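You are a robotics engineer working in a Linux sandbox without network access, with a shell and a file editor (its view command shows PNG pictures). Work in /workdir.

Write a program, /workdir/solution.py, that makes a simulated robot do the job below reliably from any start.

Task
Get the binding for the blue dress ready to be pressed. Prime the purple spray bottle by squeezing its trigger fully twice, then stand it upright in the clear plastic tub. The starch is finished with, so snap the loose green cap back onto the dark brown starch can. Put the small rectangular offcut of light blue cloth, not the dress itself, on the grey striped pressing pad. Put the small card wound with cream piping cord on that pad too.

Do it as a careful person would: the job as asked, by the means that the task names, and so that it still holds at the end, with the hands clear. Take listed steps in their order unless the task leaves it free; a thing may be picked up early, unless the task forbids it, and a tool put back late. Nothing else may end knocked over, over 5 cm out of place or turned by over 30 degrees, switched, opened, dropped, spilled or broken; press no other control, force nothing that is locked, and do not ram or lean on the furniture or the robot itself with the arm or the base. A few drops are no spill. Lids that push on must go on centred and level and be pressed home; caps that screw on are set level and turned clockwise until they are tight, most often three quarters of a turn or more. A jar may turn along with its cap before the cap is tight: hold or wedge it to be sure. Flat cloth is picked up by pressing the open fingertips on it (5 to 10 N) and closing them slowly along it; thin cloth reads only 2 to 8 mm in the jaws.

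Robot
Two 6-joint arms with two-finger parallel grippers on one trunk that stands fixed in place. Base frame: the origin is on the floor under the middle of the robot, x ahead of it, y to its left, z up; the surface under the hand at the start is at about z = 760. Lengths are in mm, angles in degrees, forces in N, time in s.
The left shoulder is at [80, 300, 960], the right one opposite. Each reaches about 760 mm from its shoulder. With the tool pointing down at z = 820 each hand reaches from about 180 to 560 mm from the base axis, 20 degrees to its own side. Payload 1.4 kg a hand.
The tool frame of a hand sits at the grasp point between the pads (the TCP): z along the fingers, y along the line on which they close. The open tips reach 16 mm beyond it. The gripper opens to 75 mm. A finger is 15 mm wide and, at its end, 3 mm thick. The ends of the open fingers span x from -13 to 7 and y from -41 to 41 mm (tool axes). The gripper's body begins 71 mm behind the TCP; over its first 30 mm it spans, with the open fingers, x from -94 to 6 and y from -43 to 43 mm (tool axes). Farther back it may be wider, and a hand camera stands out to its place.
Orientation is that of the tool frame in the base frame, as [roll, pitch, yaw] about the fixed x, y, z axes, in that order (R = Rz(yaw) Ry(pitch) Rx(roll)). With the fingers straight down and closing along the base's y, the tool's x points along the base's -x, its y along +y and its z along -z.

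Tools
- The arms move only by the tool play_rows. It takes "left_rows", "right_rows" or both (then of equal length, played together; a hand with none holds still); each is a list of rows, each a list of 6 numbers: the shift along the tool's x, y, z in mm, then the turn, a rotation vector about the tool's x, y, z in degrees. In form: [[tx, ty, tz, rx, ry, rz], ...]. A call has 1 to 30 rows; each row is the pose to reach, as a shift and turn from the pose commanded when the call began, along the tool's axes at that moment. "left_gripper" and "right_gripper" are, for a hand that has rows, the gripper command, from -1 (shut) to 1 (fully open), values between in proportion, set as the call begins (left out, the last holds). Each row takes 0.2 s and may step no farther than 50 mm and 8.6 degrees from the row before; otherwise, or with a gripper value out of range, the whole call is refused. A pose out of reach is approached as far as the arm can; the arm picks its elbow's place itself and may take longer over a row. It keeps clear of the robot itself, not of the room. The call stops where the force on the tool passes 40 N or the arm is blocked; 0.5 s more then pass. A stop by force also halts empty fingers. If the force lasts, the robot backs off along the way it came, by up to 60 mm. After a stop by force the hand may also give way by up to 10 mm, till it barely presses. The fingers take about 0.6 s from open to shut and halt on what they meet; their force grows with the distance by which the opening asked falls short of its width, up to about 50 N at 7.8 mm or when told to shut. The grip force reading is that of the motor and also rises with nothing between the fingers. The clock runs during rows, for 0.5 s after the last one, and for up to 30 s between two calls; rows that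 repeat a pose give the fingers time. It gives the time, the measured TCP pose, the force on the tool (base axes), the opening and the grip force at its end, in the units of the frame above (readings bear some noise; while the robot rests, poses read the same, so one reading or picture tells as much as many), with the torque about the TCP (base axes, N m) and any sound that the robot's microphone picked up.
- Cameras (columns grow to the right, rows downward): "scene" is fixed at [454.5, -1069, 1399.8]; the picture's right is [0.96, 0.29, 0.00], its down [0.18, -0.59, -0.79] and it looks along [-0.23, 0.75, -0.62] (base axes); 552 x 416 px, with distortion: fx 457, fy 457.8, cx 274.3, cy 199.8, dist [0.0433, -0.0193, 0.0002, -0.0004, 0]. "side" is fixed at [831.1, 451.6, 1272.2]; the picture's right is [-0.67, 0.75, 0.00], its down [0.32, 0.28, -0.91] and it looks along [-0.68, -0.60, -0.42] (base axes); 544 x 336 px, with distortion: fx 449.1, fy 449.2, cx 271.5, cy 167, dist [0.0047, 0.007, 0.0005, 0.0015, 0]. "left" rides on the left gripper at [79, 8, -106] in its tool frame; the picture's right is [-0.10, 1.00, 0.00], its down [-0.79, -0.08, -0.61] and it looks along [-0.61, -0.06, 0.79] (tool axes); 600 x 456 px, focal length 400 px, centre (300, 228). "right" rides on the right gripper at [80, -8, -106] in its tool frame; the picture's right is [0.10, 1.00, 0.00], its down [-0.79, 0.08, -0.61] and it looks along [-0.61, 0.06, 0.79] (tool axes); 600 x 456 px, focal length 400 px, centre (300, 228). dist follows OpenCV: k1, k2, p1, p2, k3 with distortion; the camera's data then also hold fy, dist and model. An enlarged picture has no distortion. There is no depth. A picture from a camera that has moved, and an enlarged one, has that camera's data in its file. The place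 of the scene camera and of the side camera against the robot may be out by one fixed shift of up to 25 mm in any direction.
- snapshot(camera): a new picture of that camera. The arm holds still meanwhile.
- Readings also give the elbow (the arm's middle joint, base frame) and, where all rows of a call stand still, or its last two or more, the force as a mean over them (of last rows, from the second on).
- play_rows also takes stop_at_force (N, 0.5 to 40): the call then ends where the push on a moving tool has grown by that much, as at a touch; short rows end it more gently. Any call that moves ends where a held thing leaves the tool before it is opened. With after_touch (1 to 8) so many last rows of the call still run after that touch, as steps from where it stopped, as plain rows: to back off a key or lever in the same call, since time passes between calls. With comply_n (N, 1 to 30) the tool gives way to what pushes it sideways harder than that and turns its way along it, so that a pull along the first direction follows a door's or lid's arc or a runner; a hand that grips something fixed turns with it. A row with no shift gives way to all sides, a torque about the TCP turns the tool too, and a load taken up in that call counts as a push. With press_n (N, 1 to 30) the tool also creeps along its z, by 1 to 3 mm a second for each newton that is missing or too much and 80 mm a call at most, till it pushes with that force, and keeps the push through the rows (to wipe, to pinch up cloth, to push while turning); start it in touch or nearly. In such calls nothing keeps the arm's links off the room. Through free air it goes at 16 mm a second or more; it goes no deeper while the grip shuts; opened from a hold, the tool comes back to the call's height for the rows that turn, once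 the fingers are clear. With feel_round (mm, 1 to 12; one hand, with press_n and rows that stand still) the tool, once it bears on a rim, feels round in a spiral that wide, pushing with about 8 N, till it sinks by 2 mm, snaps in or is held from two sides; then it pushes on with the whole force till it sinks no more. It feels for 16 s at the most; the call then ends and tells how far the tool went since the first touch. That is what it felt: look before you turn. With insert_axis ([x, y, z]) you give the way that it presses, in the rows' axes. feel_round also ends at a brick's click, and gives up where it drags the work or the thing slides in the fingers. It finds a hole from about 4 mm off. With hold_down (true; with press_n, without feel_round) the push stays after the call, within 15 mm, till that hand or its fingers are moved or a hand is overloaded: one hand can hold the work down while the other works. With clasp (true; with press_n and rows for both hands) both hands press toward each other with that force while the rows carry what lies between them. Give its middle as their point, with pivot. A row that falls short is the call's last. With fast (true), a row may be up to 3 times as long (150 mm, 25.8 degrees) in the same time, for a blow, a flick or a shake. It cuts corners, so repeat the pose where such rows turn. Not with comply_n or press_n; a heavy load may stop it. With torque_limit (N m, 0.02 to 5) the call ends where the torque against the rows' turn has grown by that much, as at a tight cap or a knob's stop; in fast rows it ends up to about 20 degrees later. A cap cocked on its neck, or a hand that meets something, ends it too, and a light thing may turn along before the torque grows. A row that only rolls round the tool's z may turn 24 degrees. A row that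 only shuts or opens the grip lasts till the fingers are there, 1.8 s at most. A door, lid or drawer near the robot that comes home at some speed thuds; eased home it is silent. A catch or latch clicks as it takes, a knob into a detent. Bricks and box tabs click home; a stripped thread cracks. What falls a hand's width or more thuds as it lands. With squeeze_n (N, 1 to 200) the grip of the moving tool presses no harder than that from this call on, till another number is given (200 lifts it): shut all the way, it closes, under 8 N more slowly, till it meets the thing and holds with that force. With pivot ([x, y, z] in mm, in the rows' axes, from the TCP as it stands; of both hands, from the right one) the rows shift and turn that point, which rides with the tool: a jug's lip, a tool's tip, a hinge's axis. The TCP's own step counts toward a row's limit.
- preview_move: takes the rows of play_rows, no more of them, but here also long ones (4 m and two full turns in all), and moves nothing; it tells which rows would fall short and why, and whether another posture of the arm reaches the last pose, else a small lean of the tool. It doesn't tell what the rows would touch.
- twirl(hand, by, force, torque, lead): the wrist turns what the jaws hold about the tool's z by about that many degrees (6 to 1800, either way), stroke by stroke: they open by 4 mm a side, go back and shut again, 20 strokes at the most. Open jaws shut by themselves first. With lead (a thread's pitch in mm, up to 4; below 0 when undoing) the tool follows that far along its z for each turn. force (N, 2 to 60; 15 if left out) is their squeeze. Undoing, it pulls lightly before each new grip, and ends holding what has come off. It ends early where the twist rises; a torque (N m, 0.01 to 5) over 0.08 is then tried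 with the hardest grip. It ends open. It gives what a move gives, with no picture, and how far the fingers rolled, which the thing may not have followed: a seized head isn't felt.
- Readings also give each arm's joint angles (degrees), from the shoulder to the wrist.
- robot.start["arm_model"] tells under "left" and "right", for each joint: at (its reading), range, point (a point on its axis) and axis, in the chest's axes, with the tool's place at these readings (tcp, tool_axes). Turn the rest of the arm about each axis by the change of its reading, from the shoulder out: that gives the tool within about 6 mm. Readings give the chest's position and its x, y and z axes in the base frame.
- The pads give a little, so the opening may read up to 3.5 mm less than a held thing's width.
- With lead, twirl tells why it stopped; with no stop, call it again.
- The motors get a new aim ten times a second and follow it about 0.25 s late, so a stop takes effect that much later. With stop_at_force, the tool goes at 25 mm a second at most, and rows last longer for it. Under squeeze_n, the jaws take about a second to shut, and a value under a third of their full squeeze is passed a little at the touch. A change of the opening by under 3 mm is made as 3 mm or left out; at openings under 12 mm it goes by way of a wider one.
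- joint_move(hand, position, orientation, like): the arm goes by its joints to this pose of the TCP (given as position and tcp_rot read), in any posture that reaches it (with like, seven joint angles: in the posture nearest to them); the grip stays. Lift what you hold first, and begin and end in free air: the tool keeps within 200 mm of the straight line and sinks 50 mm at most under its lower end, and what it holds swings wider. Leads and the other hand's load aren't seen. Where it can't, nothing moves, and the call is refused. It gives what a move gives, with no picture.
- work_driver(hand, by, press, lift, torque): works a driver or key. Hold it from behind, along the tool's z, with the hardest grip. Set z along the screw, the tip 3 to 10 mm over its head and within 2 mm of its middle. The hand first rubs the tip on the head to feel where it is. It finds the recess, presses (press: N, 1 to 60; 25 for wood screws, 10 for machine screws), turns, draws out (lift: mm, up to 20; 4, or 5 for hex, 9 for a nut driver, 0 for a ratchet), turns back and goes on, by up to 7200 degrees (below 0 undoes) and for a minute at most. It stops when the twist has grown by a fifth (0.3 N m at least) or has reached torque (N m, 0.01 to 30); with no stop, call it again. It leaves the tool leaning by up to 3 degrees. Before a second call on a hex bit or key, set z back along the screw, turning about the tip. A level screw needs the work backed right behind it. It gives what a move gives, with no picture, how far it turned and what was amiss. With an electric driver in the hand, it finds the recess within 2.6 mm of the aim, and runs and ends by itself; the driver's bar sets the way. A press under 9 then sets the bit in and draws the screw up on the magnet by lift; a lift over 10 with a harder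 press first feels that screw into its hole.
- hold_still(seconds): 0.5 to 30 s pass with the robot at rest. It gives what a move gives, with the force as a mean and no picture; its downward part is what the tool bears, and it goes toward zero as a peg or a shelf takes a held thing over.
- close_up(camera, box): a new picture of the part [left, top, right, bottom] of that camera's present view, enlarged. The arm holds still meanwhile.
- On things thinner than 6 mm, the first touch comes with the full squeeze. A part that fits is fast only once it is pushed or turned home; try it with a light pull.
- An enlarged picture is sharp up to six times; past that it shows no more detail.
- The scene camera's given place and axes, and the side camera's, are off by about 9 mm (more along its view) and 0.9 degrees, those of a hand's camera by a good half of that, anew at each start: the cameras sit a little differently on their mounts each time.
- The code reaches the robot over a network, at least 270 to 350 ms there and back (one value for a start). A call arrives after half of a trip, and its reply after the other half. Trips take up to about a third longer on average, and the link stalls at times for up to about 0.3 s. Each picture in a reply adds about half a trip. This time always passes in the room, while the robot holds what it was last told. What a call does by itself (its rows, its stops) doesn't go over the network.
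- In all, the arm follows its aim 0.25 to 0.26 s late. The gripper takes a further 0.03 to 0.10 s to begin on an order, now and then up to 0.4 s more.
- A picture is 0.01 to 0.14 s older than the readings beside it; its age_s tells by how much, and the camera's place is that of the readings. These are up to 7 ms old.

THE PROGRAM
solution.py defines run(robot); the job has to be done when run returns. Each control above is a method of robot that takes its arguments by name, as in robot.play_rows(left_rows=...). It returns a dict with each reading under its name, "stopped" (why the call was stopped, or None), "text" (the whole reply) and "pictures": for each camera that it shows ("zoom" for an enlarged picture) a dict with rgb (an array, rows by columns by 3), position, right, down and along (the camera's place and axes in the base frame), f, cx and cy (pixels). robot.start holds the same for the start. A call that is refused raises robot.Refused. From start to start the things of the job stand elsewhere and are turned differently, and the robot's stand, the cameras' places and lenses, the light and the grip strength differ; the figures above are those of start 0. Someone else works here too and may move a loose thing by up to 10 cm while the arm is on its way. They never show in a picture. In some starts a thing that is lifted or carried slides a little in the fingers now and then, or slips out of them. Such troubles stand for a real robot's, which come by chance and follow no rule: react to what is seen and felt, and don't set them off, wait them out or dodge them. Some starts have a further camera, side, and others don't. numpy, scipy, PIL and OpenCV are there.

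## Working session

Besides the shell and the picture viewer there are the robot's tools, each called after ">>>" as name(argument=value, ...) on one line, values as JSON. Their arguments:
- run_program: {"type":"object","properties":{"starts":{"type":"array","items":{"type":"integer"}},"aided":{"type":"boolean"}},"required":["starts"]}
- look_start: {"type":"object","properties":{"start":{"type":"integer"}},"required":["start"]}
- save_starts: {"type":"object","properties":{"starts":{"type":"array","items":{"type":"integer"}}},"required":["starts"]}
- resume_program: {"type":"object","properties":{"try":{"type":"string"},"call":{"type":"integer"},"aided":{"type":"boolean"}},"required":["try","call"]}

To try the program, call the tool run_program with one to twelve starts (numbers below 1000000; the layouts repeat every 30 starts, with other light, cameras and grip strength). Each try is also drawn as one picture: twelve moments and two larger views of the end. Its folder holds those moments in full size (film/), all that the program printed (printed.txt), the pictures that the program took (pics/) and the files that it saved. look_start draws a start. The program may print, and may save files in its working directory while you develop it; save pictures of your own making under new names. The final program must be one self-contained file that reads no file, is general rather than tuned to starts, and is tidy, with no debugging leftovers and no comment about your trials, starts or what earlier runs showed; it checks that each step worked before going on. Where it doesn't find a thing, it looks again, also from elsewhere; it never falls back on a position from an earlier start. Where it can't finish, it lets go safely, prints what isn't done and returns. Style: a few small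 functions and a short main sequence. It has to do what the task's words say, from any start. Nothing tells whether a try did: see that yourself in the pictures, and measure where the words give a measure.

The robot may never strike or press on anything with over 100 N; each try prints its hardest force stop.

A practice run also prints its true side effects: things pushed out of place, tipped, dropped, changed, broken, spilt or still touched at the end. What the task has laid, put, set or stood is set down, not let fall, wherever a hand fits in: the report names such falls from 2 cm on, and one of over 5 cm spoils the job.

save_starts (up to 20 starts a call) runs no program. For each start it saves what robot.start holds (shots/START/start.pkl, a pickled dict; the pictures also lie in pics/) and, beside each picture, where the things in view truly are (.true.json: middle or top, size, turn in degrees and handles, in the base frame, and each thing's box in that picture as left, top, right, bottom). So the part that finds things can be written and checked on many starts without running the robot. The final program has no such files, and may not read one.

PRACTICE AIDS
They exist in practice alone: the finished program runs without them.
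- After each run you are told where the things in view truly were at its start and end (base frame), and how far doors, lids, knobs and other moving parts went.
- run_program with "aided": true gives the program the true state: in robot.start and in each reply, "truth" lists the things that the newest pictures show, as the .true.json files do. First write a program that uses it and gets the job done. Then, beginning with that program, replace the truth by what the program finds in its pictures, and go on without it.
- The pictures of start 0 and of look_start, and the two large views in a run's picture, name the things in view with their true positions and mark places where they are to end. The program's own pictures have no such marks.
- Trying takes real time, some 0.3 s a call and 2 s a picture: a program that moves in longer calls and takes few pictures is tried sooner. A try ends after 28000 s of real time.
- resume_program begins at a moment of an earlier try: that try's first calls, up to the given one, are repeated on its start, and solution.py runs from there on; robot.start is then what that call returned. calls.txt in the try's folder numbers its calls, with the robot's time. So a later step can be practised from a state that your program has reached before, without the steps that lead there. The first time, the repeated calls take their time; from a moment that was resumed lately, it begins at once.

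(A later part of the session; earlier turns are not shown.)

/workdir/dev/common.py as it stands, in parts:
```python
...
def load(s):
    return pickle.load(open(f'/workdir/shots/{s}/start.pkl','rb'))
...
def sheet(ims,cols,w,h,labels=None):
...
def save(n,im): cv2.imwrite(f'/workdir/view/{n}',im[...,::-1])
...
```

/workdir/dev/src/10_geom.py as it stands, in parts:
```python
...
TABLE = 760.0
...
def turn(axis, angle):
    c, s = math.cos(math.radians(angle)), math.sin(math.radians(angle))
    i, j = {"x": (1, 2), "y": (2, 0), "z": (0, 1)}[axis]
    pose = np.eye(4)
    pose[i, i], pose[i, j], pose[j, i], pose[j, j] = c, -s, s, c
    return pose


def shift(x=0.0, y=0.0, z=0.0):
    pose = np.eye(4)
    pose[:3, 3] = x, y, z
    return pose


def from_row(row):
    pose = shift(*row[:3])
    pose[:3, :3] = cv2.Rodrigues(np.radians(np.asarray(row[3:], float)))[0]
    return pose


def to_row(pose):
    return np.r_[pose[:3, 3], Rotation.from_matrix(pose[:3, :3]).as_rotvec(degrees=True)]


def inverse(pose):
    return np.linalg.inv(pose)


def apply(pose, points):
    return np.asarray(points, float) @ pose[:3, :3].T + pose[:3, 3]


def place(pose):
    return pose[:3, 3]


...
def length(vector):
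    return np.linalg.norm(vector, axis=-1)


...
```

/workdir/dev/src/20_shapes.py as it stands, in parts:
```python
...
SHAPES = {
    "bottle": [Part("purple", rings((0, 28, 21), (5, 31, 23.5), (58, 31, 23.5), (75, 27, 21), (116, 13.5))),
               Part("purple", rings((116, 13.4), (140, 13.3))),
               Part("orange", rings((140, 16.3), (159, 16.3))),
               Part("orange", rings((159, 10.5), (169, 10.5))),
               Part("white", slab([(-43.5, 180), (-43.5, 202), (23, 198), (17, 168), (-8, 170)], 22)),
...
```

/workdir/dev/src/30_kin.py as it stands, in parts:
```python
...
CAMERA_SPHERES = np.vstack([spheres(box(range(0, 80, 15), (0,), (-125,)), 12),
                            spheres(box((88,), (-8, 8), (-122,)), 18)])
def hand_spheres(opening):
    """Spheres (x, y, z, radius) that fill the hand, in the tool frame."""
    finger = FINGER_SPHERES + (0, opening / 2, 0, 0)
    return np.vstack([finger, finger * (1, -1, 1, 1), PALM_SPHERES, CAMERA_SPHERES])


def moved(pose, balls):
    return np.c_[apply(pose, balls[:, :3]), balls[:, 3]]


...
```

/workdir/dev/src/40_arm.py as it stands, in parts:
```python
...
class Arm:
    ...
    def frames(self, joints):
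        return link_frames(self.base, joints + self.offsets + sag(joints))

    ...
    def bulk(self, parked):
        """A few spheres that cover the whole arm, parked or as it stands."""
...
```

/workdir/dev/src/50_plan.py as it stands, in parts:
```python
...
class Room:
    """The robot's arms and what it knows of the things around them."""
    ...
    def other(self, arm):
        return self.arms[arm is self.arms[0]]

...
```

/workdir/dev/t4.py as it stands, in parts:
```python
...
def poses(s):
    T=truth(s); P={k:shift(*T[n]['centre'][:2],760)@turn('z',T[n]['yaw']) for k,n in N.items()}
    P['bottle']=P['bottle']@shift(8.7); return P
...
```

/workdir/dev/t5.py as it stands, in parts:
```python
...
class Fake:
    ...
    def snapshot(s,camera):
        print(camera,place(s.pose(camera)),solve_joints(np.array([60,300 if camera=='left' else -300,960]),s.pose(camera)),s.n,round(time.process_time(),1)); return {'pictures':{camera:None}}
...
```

```bash
cd /workdir && cat dev/src/50_plan.py dev/src/60_view.py dev/x_survey.py dev/common.py
```

```text
# ---------------------------------------------------------------- keeping clear

class Room:
    """The robot's arms and what it knows of the things around them."""

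    def __init__(self, robot):
        self.robot = robot
        self.arms = [Arm(robot, "left"), Arm(robot, "right")]
        self.poses = {}
        self.floor = TABLE + 212  # until the things are found, all below this counts as taken
        self.random = np.random.default_rng(0)

    def other(self, arm):
        return self.arms[arm is self.arms[0]]

    def gap_to_things(self, balls, ignore=()):
        gaps = [CROSSBAR.gap(balls[:, :3], balls[:, 3])]
        for name, pose in self.poses.items():
            local = apply(inverse(pose), balls[:, :3])
            if name in SHAPES and name not in ignore and OUTLINES[name].gap(local, balls[:, 3]) < 40:
                gaps += [part.gap(local, balls[:, 3]) for part in SHAPES[name]]
        return min(gaps)

    def clearance(self, arm, joints, opening=None, ignore=(), parked=False):
        """The least distance from the arm to the table, the things and the robot itself.

        With parked, the other arm is taken to be out of the way.
        """
        hand, motors, links = arm.body(joints, arm.opening if opening is None else opening)
        moving = np.vstack([hand, motors, links[5:]])
        lowest = moving[moving[:, 3] > 6] if "table" in ignore else moving
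        gaps = [(lowest[:, 2] - lowest[:, 3]).min() - self.floor,
                self.gap_to_things(moving, (arm.load, *ignore)), length(moving[:, :2]).min() - 130,
                sphere_gap(hand[hand[:, 3] < 30], links) + 10, sphere_gap(hand[-2:], motors) + 15]
        return min(*gaps, sphere_gap(moving[moving[:, 3] > 9], self.other(arm).bulk(parked)) - 25)

    def route(self, arm, goal):
        """A clear path in joint angles for the empty hand, or None."""
        start = arm.joints
        ends = [(q, self.clearance(arm, q) - 1) for q in (start, goal)]

        def clear(q):
            return self.clearance(arm, q) >= min(20, *(gap + 0.3 * np.abs(q - end).max() for end, gap in ends))

        def detour():
            shares = np.sort(self.random.uniform(-0.2, 1.2, self.random.integers(1, 3))).clip(0, 1)
            spread = self.random.uniform(0.2, 1.5) * np.array([15, 15, 15, 20, 20, 20])
            rise = self.random.uniform(0, 1) * np.array([0, -25, 0, 10, 0, 0])
            return [np.clip(start + s * (goal - start) + rise + self.random.normal(0, spread),
                            JOINT_LOW + 4, JOINT_HIGH - 4) for s in shares]

        ways = [np.array([start, *stops, goal]) for stops in [[]] + [detour() for _ in range(600)]]
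        for way in sorted(ways, key=lambda way: length(np.diff(way, axis=0) * (2, 2, 2, 1, 1, 0.5)).sum()):
            path = [q for a, b in zip(way, way[1:]) for q in np.linspace(a, b, 2 + int(np.abs(a - b).max() / 2))[1:]]
            if all(clear(path[k]) for k in self.random.permutation(len(path))):
                return path
        return None

    def travel(self, arm, goal):
        """Take the empty hand to these joint angles, sending the other arm aside if it is in the way."""
        arm.resync()
        free = self.clearance(arm, goal) >= min(20, self.clearance(arm, goal, parked=True))
        path = self.route(arm, goal) if free else None
        if path is None and self.park(self.other(arm)):
            path = self.route(arm, goal)
        if path is None:
            raise Trouble("there is no clear way for the arm")
        if not arm.follow(path):
            raise Trouble("the arm was stopped on its way")

    def park(self, arm):
        """Fold an arm back in front of its shoulder; False if it is there already."""
        if np.abs(arm.joints - PARKED).max() < 4:
            return False
        arm.resync()
        path = self.route(arm, PARKED)
        return path is not None and arm.follow(path)


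def lookouts():
    """Many postures with the first joint at zero, and the tool's pose in each, seen from the arm's base."""
    joints = np.random.default_rng(1).uniform([0, -30, -50, -90, -35, -110], [0, 70, 60, -6, 35, 110], (30000, 6))
    joints = joints[np.abs(joints[:, 1:4].sum(1) + 5) < 40]
    tools = np.array([link_frames((0, 0, 0), q)[-1] for q in joints])
    useful = (np.abs(tools[:, 2, 3]) < 140) & (tools[:, 0, 3] > 150)
    return joints[useful], tools[useful]


LOOKOUT_JOINTS, LOOKOUT_TOOLS = lookouts()


def outlook(room, arm, target, distance, wrist=None, unlike=()):
    """Joint angles from which the arm's camera looks down on the target, or None.

    wrist gives the angles wished for its last two joints; unlike lists camera places to keep away from.
    """
    cameras = LOOKOUT_TOOLS @ arm.mount
    high = LOOKOUT_TOOLS[:, 2, 3] + arm.base[2] > room.floor + 36
    choices = []
    for swing in heading(target - arm.base) + np.arange(-60, 61, 6):
        frame = shift(*arm.base) @ turn("z", swing)
        sight = apply(inverse(frame), target) - cameras[:, :3, 3]
        seen = np.einsum("ni,nij->nj", sight, cameras[:, :3, :3])
        aside = length(seen[:, :2] / np.maximum(seen[:, 2:], 1) - (0, -0.28))
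        joints = LOOKOUT_JOINTS + (swing, 0, 0, 0, 0, 0)
        cost = (400 * aside ** 2 + 60 * np.abs(np.log(length(sight) / distance)) + 80 * sight[:, 2] / length(sight)
                + 0.05 * length(joints - arm.joints))
        if wrist is not None:
            cost += 0.5 * length((joints[:, 4:] - wrist) * (1.5, 1))
        for eye in unlike:
            cost += 0.3 * np.maximum(0, 130 - length(apply(frame, cameras[:, :3, 3]) - eye))
        keep = high & (aside < 0.4)
        choices.append(np.c_[cost[keep], joints[keep]])
    choices = np.vstack(choices)
    best = choices[np.argsort(choices[:, 0])[:600], 1:]
    return next((q for q in best if room.clearance(arm, q, parked=True) >= 22), None)


# ---------------------------------------------------------------- pictures

def camera_pose(picture):
    pose = shift(*picture["position"])
    pose[:3, :3] = Rotation.from_matrix(np.c_[picture["right"], picture["down"], picture["along"]]).as_matrix()
    return pose


import pickle,time
def run(robot):
    room=Room(robot); T={t['name']:t for t in robot.start['truth'] if 'centre' in t}
    B=np.array(T['small spray bottle']['centre']); B[2]=TABLE; log=[]
    for arm,aims in zip(room.arms,([(25,-20,-50),(15,20,50),(5,0,0),(-5,-20,40),(-15,20,-40),(-25,0,0)],[(10,20,50),(0,-20,-50),(-10,0,0),(-20,20,-40),(-30,-20,40),(-42,0,0)])):
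        arm.set_grip(0,10)
        for az,a,b in aims:
            t=time.process_time(); q=outlook(room,arm,apply(turn('z',az),B),400,(a,b))
            if q is None: continue
            room.travel(arm,q); r0=arm.reply
            pic=robot.snapshot(camera=arm.name)['pictures'][arm.name]
            log.append(dict(hand=arm.name,q=q,r=r0,pic=pic,t=time.process_time()-t))
    pickle.dump(dict(log=log,T=T,start=robot.start),open('cal.pkl','wb'))
import json,pickle,glob,numpy as np,cv2
def load(s):
    return pickle.load(open(f'/workdir/shots/{s}/start.pkl','rb'))
def truth(s):
    T={}
    for f in glob.glob(f'/workdir/shots/{s}/pics/*.true.json'):
        for t in json.load(open(f))['things']:
            n=t['name']+('_top' if 'top' in t else '')
            T[n]=t
    return T
def sheet(ims,cols,w,h,labels=None):
    rows=(len(ims)+cols-1)//cols
    S=np.zeros((rows*h,cols*w,3),np.uint8)
    for i,im in enumerate(ims):
        k=min(w/im.shape[1],h/im.shape[0])
        r=cv2.resize(im,None,fx=k,fy=k,interpolation=cv2.INTER_AREA if k<1 else cv2.INTER_CUBIC)[:h,:w].copy()
        if labels: cv2.putText(r,str(labels[i]),(3,16),0,0.55,(255,255,0),2)
        S[i//cols*h:i//cols*h+r.shape[0],i%cols*w:i%cols*w+r.shape[1]]=r
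    return S
def save(n,im): cv2.imwrite(f'/workdir/view/{n}',im[...,::-1])
def proj(p,X):
    d=np.asarray(X,float)-p['position']; z=d@p['along']
    x=d@p['right']/z; y=d@p['down']/z
    if 'dist' in p:
        k1,k2,p1,p2,k3=p['dist'][:5]; r2=x*x+y*y; g=1+k1*r2+k2*r2*r2+k3*r2**3
        x,y=x*g+2*p1*x*y+p2*(r2+2*x*x),y*g+p1*(r2+2*y*y)+2*p2*x*y
    return np.stack([p['cx']+p['f']*x,p['cy']+p.get('fy',p['f'])*y],-1)
def circ(c,r,z): a=np.linspace(0,2*np.pi,40); return np.c_[c[0]+r*np.cos(a),c[1]+r*np.sin(a),z+0*a]
def rect(t,z):
    a=np.radians(t['yaw']); R=np.array([[np.cos(a),-np.sin(a)],[np.sin(a),np.cos(a)]])
    q=np.array([[-1,-1],[1,-1],[1,1],[-1,1]])*np.array(t['size'][:2])/2
    return np.c_[q@R.T+t['centre'][:2],np.full(4,z)]
def overlay(p,T):
    im=p['rgb'].copy()
    for L in [circ(T['starch can cap']['centre'],22.5,794),circ(T['starch can']['centre'],26,760),circ(T['starch can']['centre'],5,896),rect(T['notions tub'],810),rect(T['pressing pad'],781),rect(T['small spray bottle'],962),rect(T['card of piping cord'],775),np.array(T['blue offcut']['corners'])]:
        if ((L-p['position'])@p['along']).min()>10:
            cv2.polylines(im,[np.int32(proj(p,L)*16)],True,(0,255,255),1,cv2.LINE_AA,4)
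    return im
def runpics(run):
    out=[]
    for f in sorted(glob.glob(f'/workdir/runs/{run}/pics/*.png')):
        p={k:(np.array(v) if isinstance(v,list) else v) for k,v in json.load(open(f[:-4]+'.json')).items()}
        p['rgb']=cv2.imread(f)[...,::-1].copy(); p['name']=f.split('/')[-1][:-4]; p['cam']=p['name'].split('_')[1]
        out.append(p)
    return out
```

```bash
cd /workdir && cat dev/ba0.py dev/fit0.py
```

```text
from common import *
from kin import *
import sys,time
from scipy.optimize import least_squares
from scipy.sparse import lil_matrix
run=sys.argv[1]
P=[p for p in runpics(run) if p['cam'] in('left','right')]
RES=1.5; X0,Y0=150,-600; NX,NY=540,800
gx,gy=np.meshgrid(X0+RES*np.arange(NX),Y0+RES*np.arange(NY)); G=np.stack([gx,gy,760+0*gx],-1)
def gmask(h):
    m=np.ones((456,600),np.uint8)
    poly=np.array([[0,456],[0,325],[120,225],[170,150],[215,150],[200,375],[300,385],[305,420],[375,425],[370,165],[420,165],[470,255],[600,370],[600,456]])
    if h=='left': poly[:,0]=600-poly[:,0]
    cv2.fillPoly(m,[poly],0); return m
for p in P:
    p['R0']=np.c_[p['right'],p['down'],p['along']]; U,_,V=np.linalg.svd(p['R0']); p['R0']=U@V; p['c0']=p['position'].copy(); p['R']=p['R0']; p['c']=p['c0']
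    b=cv2.GaussianBlur(p['rgb'].astype(np.float32),(0,0),1.5)+4
    rg=np.log(b[...,0]/b[...,1]); gb=np.log(b[...,1]/b[...,2])
    m=(rg>.12)&(rg<.55)&(gb>.03)&(gb<.5)&(b[...,1]<115)&(gmask(p['cam'])>0)
    m=cv2.morphologyEx(m.astype(np.uint8),cv2.MORPH_CLOSE,np.ones((3,3)))
    p['m']=cv2.erode(m,np.ones((7,7))); p['g']=np.log(p['rgb'].astype(np.float32).mean(2)+8)
def rectify(p):
    d=(G-p['c'])@p['R']; z=np.maximum(d[...,2],1); u=(300+p['f']*d[...,0]/z-.5).astype(np.float32); v=(228+p['f']*d[...,1]/z-.5).astype(np.float32)
    g=cv2.remap(cv2.GaussianBlur(p['g'],(0,0),.8),u,v,cv2.INTER_LINEAR); m=cv2.remap(p['m'],u,v,cv2.INTER_NEAREST).astype(np.float32)
    m*=np.linalg.norm(G-p['c'],axis=2)<2.6*(p['c'][2]-760)
    bl=lambda a,s:cv2.GaussianBlur(a*m,(0,0),s)/(cv2.GaussianBlur(m,(0,0),s)+1e-4)
    g=bl(g,1)-bl(g,5); g=g/np.sqrt(bl(g*g,7)+.01**2)*m
    return g.astype(np.float32),m
def topix(p,xy):
    d=(np.c_[X0+RES*xy[:,0],Y0+RES*xy[:,1],np.full(len(xy),760.)]-p['c'])@p['R']; return d/d[:,2:]
def match(A,B,S,H=14):
    (a,ma),(b,mb)=A,B; ok=cv2.blur(ma*mb,(2*H+1,2*H+1))>.7; o=[]
    for y in range(H+S,NY-H-S,14):
        for x in range(H+S,NX-H-S,14):
            if not ok[y,x]: continue
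            r=cv2.matchTemplate(b[y-H-S:y+H+S+1,x-H-S:x+H+S+1],a[y-H:y+H+1,x-H:x+H+1],cv2.TM_CCORR_NORMED)
            _,v,_,(i,j)=cv2.minMaxLoc(r)
            if v<.6 or min(i,j)==0 or max(i,j)==2*S: continue
            sub=lambda l,c,r:(l-r)/(2*(l-2*c+r)-1e-9)
            o.append([x,y,x+i-S+sub(*r[j,i-1:i+2]),y+j-S+sub(*r[j-1:j+2,i])])
    o=np.array(o)
    if len(o)<10: return None
    Hm,inl=cv2.findHomography(o[:,:2],o[:,2:],cv2.RANSAC,1.2)
    if inl is None or inl.sum()<10: return None
    return o[inl[:,0]>0]
N=len(P); x=np.zeros(6*N)
for S in (26,5):
    t=time.time(); Rr=[rectify(p) for p in P]; I=[];J=[];A=[];B=[]
    for i in range(N):
        for j in range(i):
            o=match(Rr[i],Rr[j],S)
            if o is None: continue
            o=o[np.random.permutation(len(o))[:20]]
            I+=[i]*len(o);J+=[j]*len(o);A.append(topix(P[i],o[:,:2]));B.append(topix(P[j],o[:,2:]))
    I=np.array(I);J=np.array(J);A=np.vstack(A);B=np.vstack(B); print(len(I),time.time()-t)
    c0=np.array([p['c0'] for p in P]);R0=np.array([p['R0'] for p in P])
    def poses(x): x=x.reshape(-1,6); return c0+x[:,:3],Rot.from_rotvec(np.radians(x[:,3:])).as_matrix()@R0
    def res(x,xj=None):
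        c,R=poses(x); c2,R2=poses(x if xj is None else xj)
        d=np.einsum('nij,nj->ni',R[I],A); X=c[I]+d*((760-c[I,2])/d[:,2])[:,None]; e=np.einsum('nji,nj->ni',R2[J],X-c2[J])
        return (e[:,:2]/e[:,2:]-B[:,:2])*400
    from scipy.sparse import coo_matrix
    for it in range(12):
        r=res(x); w=1/np.sqrt(1+(r**2).sum(1)/(max(.7,20/2**it))**2); rows=[];cols=[];vals=[]
        for k in range(6):
            dx=np.zeros((N,6));dx[:,k]=1e-4;dx=dx.ravel()
            for D,idx in(((res(x+dx,x)-r)/1e-4,I),((res(x,x+dx)-r)/1e-4,J)):
                rows.append(np.arange(r.size));cols.append(np.repeat(idx*6+k,2));vals.append((D*w[:,None]).ravel())
        Jm=coo_matrix((np.concatenate(vals),(np.concatenate(rows),np.concatenate(cols))),shape=(r.size,6*N)).tocsr()
        W=np.tile([1/8**2]*3+[1/3**2]*3,N)
        Hs=(Jm.T@Jm).toarray()+np.diag(W)
        x=x-np.linalg.solve(Hs,Jm.T@(r*w[:,None]).ravel()+W*x)
    print('median px',np.median(np.linalg.norm(r,axis=1)))
    c,R=poses(x)
    for p,a,b in zip(P,c,R): p['c'],p['R']=a,b
np.set_printoptions(precision=2,suppress=True,linewidth=150)
for i,p in enumerate(P):
    p['n']=((I==i)|(J==i)).sum(); p['H']=Hs[6*i:6*i+6,6*i:6*i+6]
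    if len(sys.argv)>2: print(p['name'],p['n'],x[6*i:6*i+6])
    del p['m'],p['g']
pickle.dump(P,open(f'ba_{run}.pkl','wb'))
from common import *
from kin import *
import sys
from scipy.optimize import least_squares
np.set_printoptions(precision=2,suppress=True,linewidth=190)
def grav(h,q):
    p,R,P,A=fk(h,q,full=True)
    C=[(1.47,(P[1]+P[2])/2,1),(.98,(P[2]+P[3])/2,2),(.47,(P[3]+P[4])/2-A[4]*45,3),(.4,P[4]+R[:,2]*5,4),(.75,P[4]+R[:,2]*75,5)]
    return np.array([sum(A[j]@np.cross(c-P[j],[0,0,-9.81e-3*m]) for m,c,k in C if k>=j) for j in range(6)])
for run in sys.argv[1:]:
  s=int(run.split('start')[1]); d=load(s)
  PP=pickle.load(open(f'ba_{run}.pkl','rb'))
  for h in ['right','left']:
    P=[p for p in PP if p['cam']==h]
    p0,R0=fk(h,canon(h,d['arm_model'][h]['at'])); mp=R0.T@(P[0]['c0']-p0); mR=R0.T@P[0]['R0']
    prev=None
    for p in P:
        R=p['R0']@mR.T; p['q']=ik(h,p['c0']-R@mp,R,-20); p['dir']=np.sign(p['q']-prev) if prev is not None else np.zeros(6); prev=p['q']; p['tau']=grav(h,p['q'])
    P=[p for p in P if p['n']>150]
    for name,feat in [('off',[]),('+grav',['tau']),('+dir',['dir']),('+gsign',['gs']),('+lin',['lin']),('grav+gsign',['tau','gs']),('grav+dir',['tau','dir'])]:
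        for p in P: p['gs']=np.tanh(p['tau']/.05); p['lin']=p['q']/60
        def res(x):
            o=[]
            for p in P:
                dq=x[10:16]+sum(x[16+6*k:22+6*k]*p[f] for k,f in enumerate(feat))
                t,R=fk(h,p['q']+dq); c=t+R@(mp+x[4:7]); Rc=R@Rot.from_rotvec(np.radians(x[7:10])).as_matrix()@mR
                Gz=rot('z',x[2]); ct=Gz@(p['c']-[400,0,760])*(1+x[3]/100)+[400+x[0],x[1],760]
                o.append(np.r_[ct-c,4*np.degrees(Rot.from_matrix(Gz@p['R']@Rc.T).as_rotvec())])
            return np.r_[np.ravel(o),x*.1]
        r=least_squares(res,np.zeros(16+6*len(feat))); E=r.fun[:6*len(P)].reshape(-1,6)/[1,1,1,4,4,4]
        print(run,h,name.ljust(10),len(P),'rms',E.std(0),r.x[4:10],r.x[10:])
```

```bash
cd /workdir && cat > dev/v1.py <<'E'
from common import *
import sys
d=pickle.load(open(f'/workdir/runs/009_start{sys.argv[1]}/cal.pkl','rb'))
ims=[d['start']['pictures'][h]['rgb'] for h in ('left','right')]+[l['pic']['rgb'] for l in d['log']]+[d['start']['pictures']['scene']['rgb']]
save('s.png',sheet(ims,4,450,342,list(range(len(ims)))))
print(d['T'].keys()); print(d['T']['small spray bottle']); print([t for t in d['start']['truth'] if 'centre' not in t])
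E
cd dev && python v1.py 9
```

```text
dict_keys(['small spray bottle', 'small spray bottle trigger', 'starch can', 'blue offcut', 'card of piping cord', 'spray button', 'starch can cap', 'notions tub', 'pressing pad'])
{'name': 'small spray bottle', 'centre': [512.0, 62.0, 861.0], 'size': [98.0, 47.0, 202.0], 'yaw': 142.0, 'tilt': 0, 'foot_top_z': [760.0, 962.0]}
[{'name': 'notions tub', 'top': [460.0, 280.0, 764.0], 'size': [110.0, 72.0], 'yaw': -4.0}, {'name': 'pressing pad', 'top': [533.0, -260.0, 781.0], 'size': [340.0, 270.0], 'yaw': 0.0}]
```

View /workdir/view/s.png

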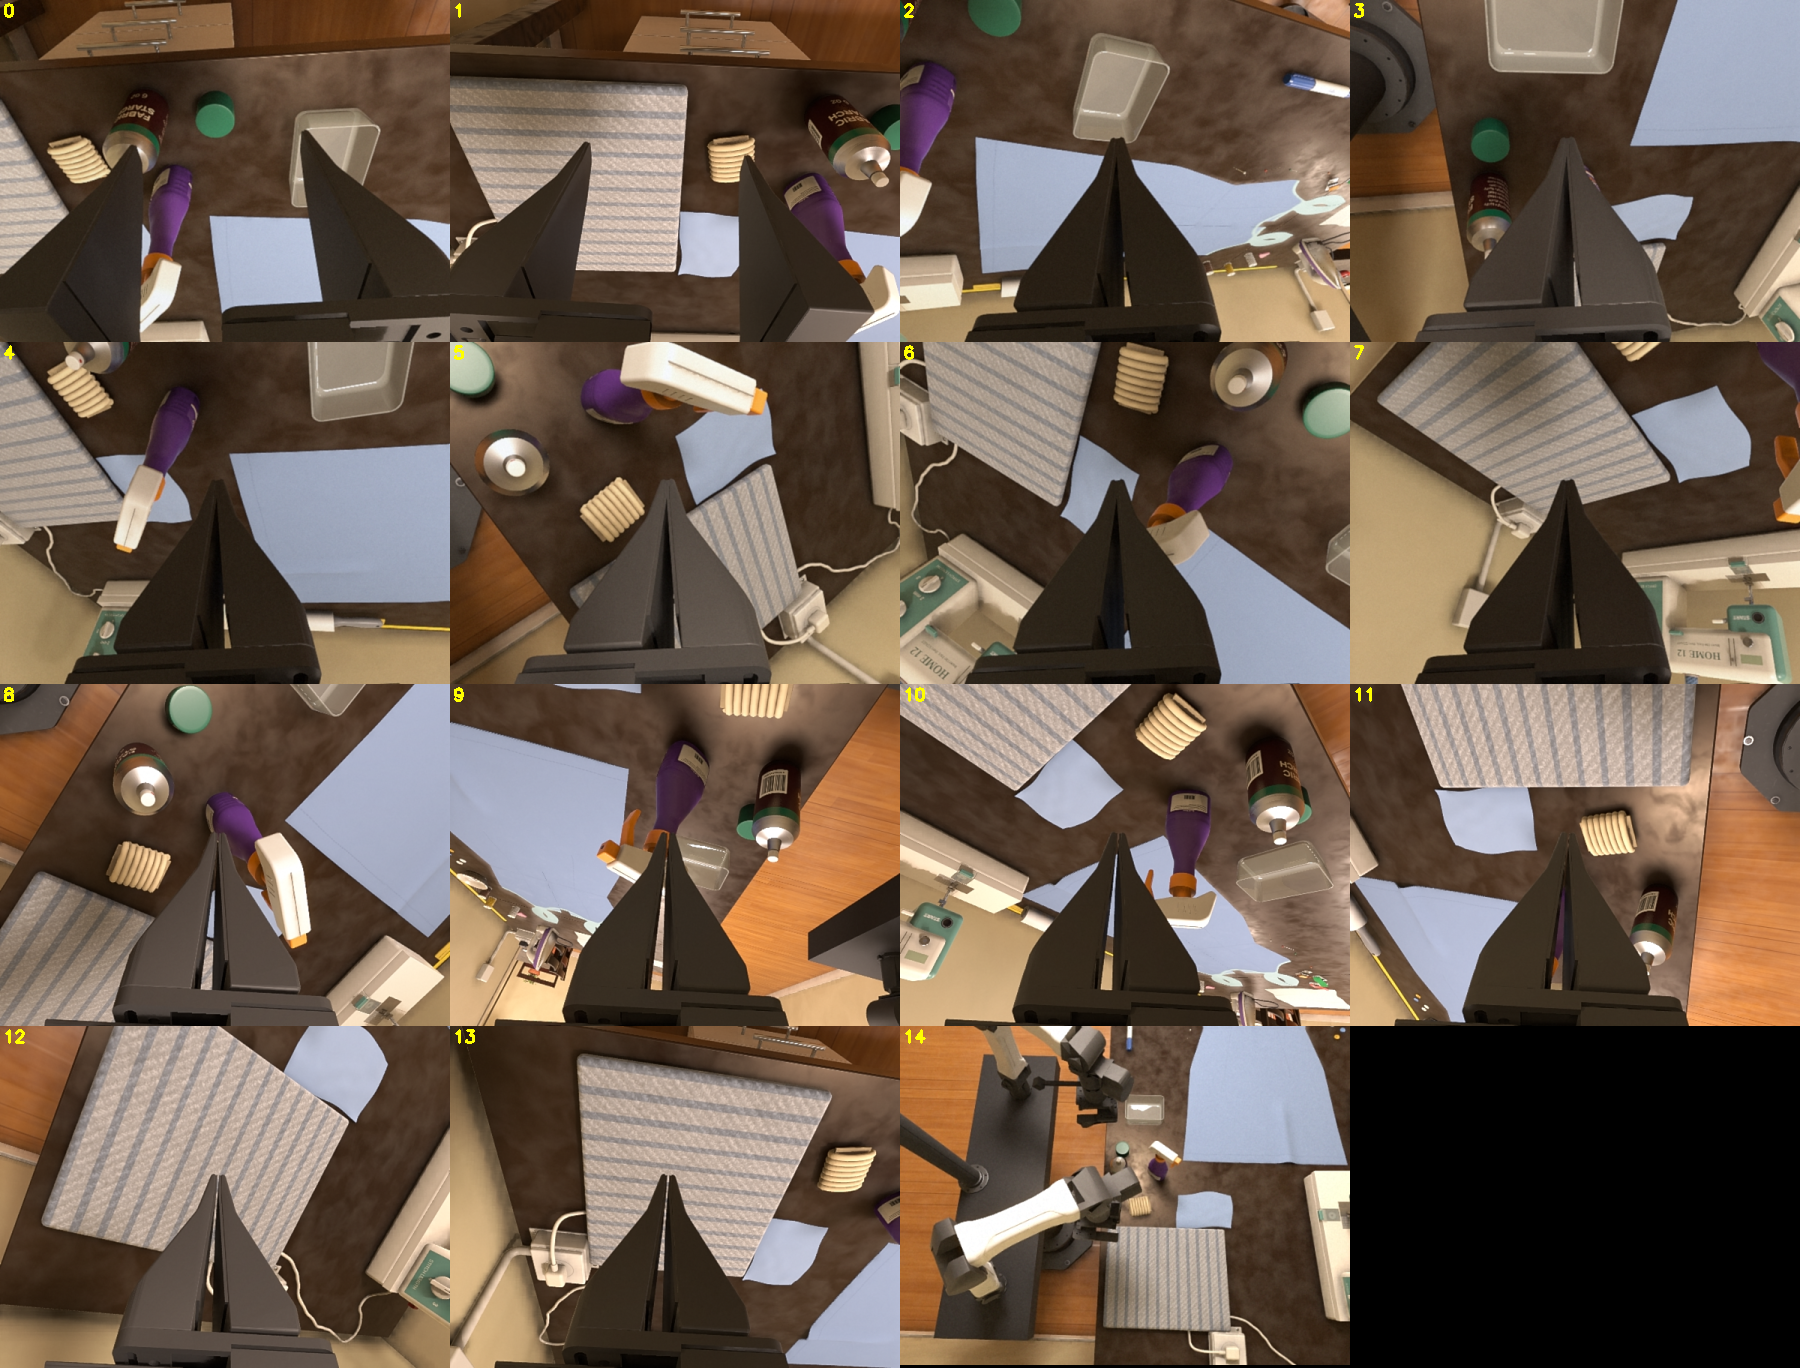

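```bash
cd /workdir && cat > dev/src/60_view.py <<'E'
# ---------------------------------------------------------------- pictures

def camera_pose(picture):
    pose = shift(*picture["position"])
    pose[:3, :3] = Rotation.from_matrix(np.c_[picture["right"], picture["down"], picture["along"]]).as_matrix()
    return pose


def blur(image, sigma):
    return cv2.GaussianBlur(np.float32(image), (0, 0), sigma)


def grow(mask, by):
    """Widen a mask by so many pixels, or narrow it if that is below zero."""
    disc = cv2.getStructuringElement(cv2.MORPH_ELLIPSE, (2 * abs(by) + 1,) * 2)
    return (cv2.dilate if by > 0 else cv2.erode)(np.uint8(mask), disc) > 0


def sample(image, pixels):
    """The picture's values at these places; zero outside it."""
    flat = np.float32(pixels).clip(-9, 9999).reshape(-1, pixels.shape[-2], 2)
    return cv2.remap(np.float32(image), flat, None, cv2.INTER_LINEAR).reshape(pixels.shape[:-1] + image.shape[2:])


class View:
    """A picture from a hand's camera."""

    def __init__(self, room, arm, picture=None):
        picture = picture or room.robot.snapshot(camera=arm.name)["pictures"][arm.name]
        self.arm, self.joints, self.rgb = arm, arm.joints, picture["rgb"]
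        self.focal, self.centre = picture["f"], np.array([picture["cx"], picture["cy"]]) - 0.5
        self.pose = self.locate()
        hand = hand_spheres(arm.opening)[:-len(CAMERA_SPHERES)] + (0, 0, 0, 5)
        self.free = ~self.covered_by(np.vstack([moved(arm.tool, hand), room.other(arm).bulk(False)]))

    def locate(self):
        return self.arm.frames(self.joints)[-1] @ self.arm.mount

    def project(self, points):
        seen = (points - place(self.pose)) @ self.pose[:3, :3]
        return self.centre + self.focal * seen[..., :2] / np.maximum(seen[..., 2:], 1)

    def on_level(self, pixels, z):
        """Where the lines of sight through these pixels meet the height z."""
        rays = np.c_[(pixels - self.centre) / self.focal, np.ones(len(pixels))] @ self.pose[:3, :3].T
        return place(self.pose) + rays * (z - self.pose[2, 3]) / rays[:, 2:]

    def covered_by(self, balls):
        mask = np.zeros(self.rgb.shape[:2], np.uint8)
        depths = apply(inverse(self.pose), balls[:, :3])[:, 2]
        for pixel, depth, radius in zip(self.project(balls[:, :3]), depths, balls[:, 3]):
            if depth > radius:
                cv2.circle(mask, np.int32(pixel).tolist(), int(self.focal * radius / depth), 1, -1)
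        return mask > 0


E
cat > dev/src/70_calib.py <<'E'
# ---------------------------------------------------------------- learning the arms' errors

GRID_STEP = 1.5
GRID = np.stack(np.meshgrid(np.arange(0, 860, GRID_STEP), np.arange(-760, 560, GRID_STEP), [TABLE]), -1)[:, :, 0]


def table_mask(view):
    b = blur(view.rgb, 1.5) + 4
    rg, gb = np.log(b[..., 0] / b[..., 1]), np.log(b[..., 1] / b[..., 2])
    return grow(grow((rg > .12) & (rg < .55) & (gb > .03) & (gb < .5) & (b[..., 1] < 115) & view.free, 1), -4)


def table_grain(view):
    """The pattern of the table top as if seen from straight above, and where it shows."""
    pixels = view.project(GRID)
    steep = length(GRID - place(view.pose)) < 2.6 * (view.pose[2, 3] - TABLE)
    mask = np.float32((sample(table_mask(view), pixels) > 0.99) & steep)

    def mean(image, sigma):
        return blur(image * mask, sigma) / (blur(mask, sigma) + 1e-4)

    grey = sample(blur(np.log(view.rgb.mean(2) + 8), 0.8), pixels)
    grain = mean(grey, 1) - mean(grey, 5)
    return grain / np.sqrt(mean(grain ** 2, 7) + 1e-4) * mask, mask


def match_grain(first, second, search, half=14):
    """Pairs of places on the table where two patterns look alike."""
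    common = cv2.blur(first[1] * second[1], (2 * half + 1,) * 2) > 0.7
    edge, pairs = half + search, []
    for y, x in edge + half * np.argwhere(common[edge:-edge:half, edge:-edge:half]):
        score = cv2.matchTemplate(second[0][y - edge:y + edge + 1, x - edge:x + edge + 1],
                                  first[0][y - half:y + half + 1, x - half:x + half + 1], cv2.TM_CCORR_NORMED)
        _, best, _, (i, j) = cv2.minMaxLoc(score)
        if best > 0.6 and 0 < min(i, j) and max(i, j) < 2 * search:
            di, dj = ((a - c) / (2 * (a - 2 * b + c) - 1e-9) for a, b, c in (score[j, i - 1:i + 2], score[j - 1:j + 2, i]))
            pairs.append((GRID[y, x], GRID[y, x] + GRID_STEP * np.array([i + di - search, j + dj - search, 0])))
    pairs = np.array(pairs).reshape(-1, 2, 3)
    if len(pairs) >= 10:
        agree = cv2.findHomography(pairs[:, 0, :2], pairs[:, 1, :2], cv2.RANSAC, 1.8)[1][:, 0] > 0
        if agree.sum() >= 10:
            return pairs[agree][::1 + agree.sum() // 40]
    return pairs[:0]


def calibrate(arms, views):
    """Find the joints' and cameras' fixed errors, so that all views agree on the table's pattern."""
    spread = np.array([0.6, 0.5, 1, 2, 2, 2, 3, 3, 3, 0.4, 0.4, 0.4])

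    def assume(errors):
        for arm, error in zip(arms, errors.reshape(2, -1) * spread):
            arm.offsets, arm.mount = error[:6], arm.given_mount @ from_row(error[6:])
        for view in views:
            view.pose = view.locate()

    def misses(errors):
        assume(errors)
        return np.concatenate([(b.project(a.on_level(here, TABLE)) - there).ravel() for a, b, here, there in matches])

    errors = np.zeros(2 * len(spread))
    for search in (26, 5):
        grains = [table_grain(view) for view in views]
        matches = []
        for (a, first), (b, second) in itertools.combinations(zip(views, grains), 2):
            pairs = match_grain(first, second, search)
            matches.append((a, b, a.project(pairs[:, 0]), b.project(pairs[:, 1])))
        for tolerance in (search, search / 3, search / 8):
            weights = 1 / np.hypot(1, misses(errors) / tolerance)
            errors = least_squares(lambda e: np.r_[weights * misses(e), 2 * e], errors, max_nfev=8).x
        assume(errors)
    return np.abs(misses(errors))


E
cat > dev/lib.py <<'E'
import glob
exec(''.join(open(f).read() for f in sorted(glob.glob('/workdir/dev/src/*.py'))))
from common import *
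np.set_printoptions(precision=2,suppress=True,linewidth=190)
class Dummy:
    class Refused(Exception): pass
    def __init__(s,start): s.start=start
def survey_of(path):
    d=pickle.load(open(path,'rb')); room=Room(Dummy(d['start']))
    views=[View(room,a,d['start']['pictures'][a.name]) for a in room.arms]
    for l in d['log']:
        a=room.arms[l['hand']=='right']; a.reply=l['r']; views.append(View(room,a,l['pic']))
    return room,views,d
NAMES={'bottle':'small spray bottle','can':'starch can','cap':'starch can cap','card':'card of piping cord','tub':'notions tub','pad':'pressing pad'}
def true_poses(T):
    o={}
    for k,n in NAMES.items():
        t=T[n]; o[k]=shift(*t['centre'][:2],t['foot_top_z'][0])@turn('z',t.get('yaw',0))
        if k=='bottle': o[k]=o[k]@shift(8.7)
    return o
def draw(v,poses,col=(0,255,255),im=None):
    im=v.rgb.copy() if im is None else im
    for k,P in poses.items():
        for part in SHAPES.get(k,[]):
            X=apply(P,part.points)
            if apply(inverse(v.pose),X)[:,2].min()>10:
                cv2.polylines(im,[np.int32(cv2.convexHull(np.float32(v.project(X)))*16)],True,col,1,cv2.LINE_AA,4)
    return im
E
cat > dev/c1.py <<'E'
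from lib import *
import time,sys
for s in sys.argv[1:]:
    room,views,d=survey_of(f'/workdir/runs/009_start{s}/cal.pkl'); t=time.time()
    r=calibrate(room.arms,views); print(s,len(r)//2,np.median(r).round(2),(r>2).mean().round(3),round(time.time()-t,1))
    for a in room.arms: print('  ',a.offsets,to_row(inverse(a.given_mount)@a.mount))
    pickle.dump([(a.offsets,a.mount) for a in room.arms],open(f'/workdir/runs/009_start{s}/errs.pkl','wb'))
    ims=[]
    for v in views:
        im=draw(v,true_poses(d['T'])); im[~v.free&grow(v.free,1)]=(255,0,0); m=table_mask(v); im[~m&grow(m,1)]=(0,255,0); ims.append(im)
    save(f'c{s}.png',sheet(ims[2:],3,600,456))
E
cd dev && python c1.py 9 0 13 20 24 27 33 36
```

```text
9 2032 0.97 0.203 5.5
   [-0.78 -0.06 -0.78 -0.71 -0.84 -2.24] [ 2.55 -4.46  0.16 -0.67  0.16 -0.12]
   [-0.64  0.6  -2.09  2.87  0.07  3.33] [ 3.33 -9.87 -4.25 -0.58 -0.37 -0.26]
0 739 0.66 0.089 4.7
   [-0.97 -0.29  0.35 -0.03  2.9  -1.18] [-4.15 -3.89  3.26  0.02  0.26  0.34]
   [-1.31  0.28  0.37  4.28 -0.07 -0.76] [-7.32 -1.39  1.24 -0.11  0.47  0.68]
13 1227 0.53 0.072 4.4
   [-0.5  -1.    0.97  2.01 -0.63 -1.82] [ 3.91  0.27  0.6  -0.67 -0.24 -0.47]
   [ 0.38  0.75 -1.29  4.32 -1.22 -1.26] [-6.41 -5.99  5.45 -1.16 -0.18  0.11]
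20 1992 0.91 0.168 4.9
   [-0.03 -0.46  0.4   0.79 -0.39  2.38] [ 1.25 -1.48 -3.54 -0.58 -0.15 -0.06]
   [ 0.59  0.56 -2.27  2.53  0.94  0.78] [ 0.84 -5.31  2.96 -1.04 -0.27 -0.21]
24 1624 0.86 0.178 5.1
   [-1.31  0.63 -0.64  1.45 -1.29 -2.12] [-2.14 -0.73 -3.42 -0.47 -0.33 -0.26]
   [-0.85  0.91 -0.03  4.11  0.4   0.27] [-2.97  3.17 -5.95  0.45  0.47  0.53]
27 1168 0.85 0.181 6.0
   [-1.68  0.64 -2.1  -0.96 -0.18 -1.98] [-1.29 -0.46 -3.32  0.09  0.16  0.08]
   [-2.42  1.04 -1.01  3.53  0.78  3.54] [-0.71  3.04 -2.46 -0.51  0.05  0.25]
33 1563 0.6 0.076 7.3
   [-0.38  0.48 -1.12  1.47 -0.44 -1.36] [-0.06 -4.14 -1.17 -0.24  0.3   0.16]
   [ 0.1  -0.04  0.52  0.5   1.33 -3.55] [-1.95 -2.57  4.53 -0.79  0.28  0.13]
36 1779 0.72 0.108 5.6
   [ 0.69 -0.49  1.05 -0.09  2.35  1.86] [  2.3   -4.41 -12.51  -1.08  -0.5   -0.42]
   [-0.66  0.74 -0.93  2.7  -1.9   4.33] [-2.27 -5.6  -8.07 -0.61  0.56  0.78]
```

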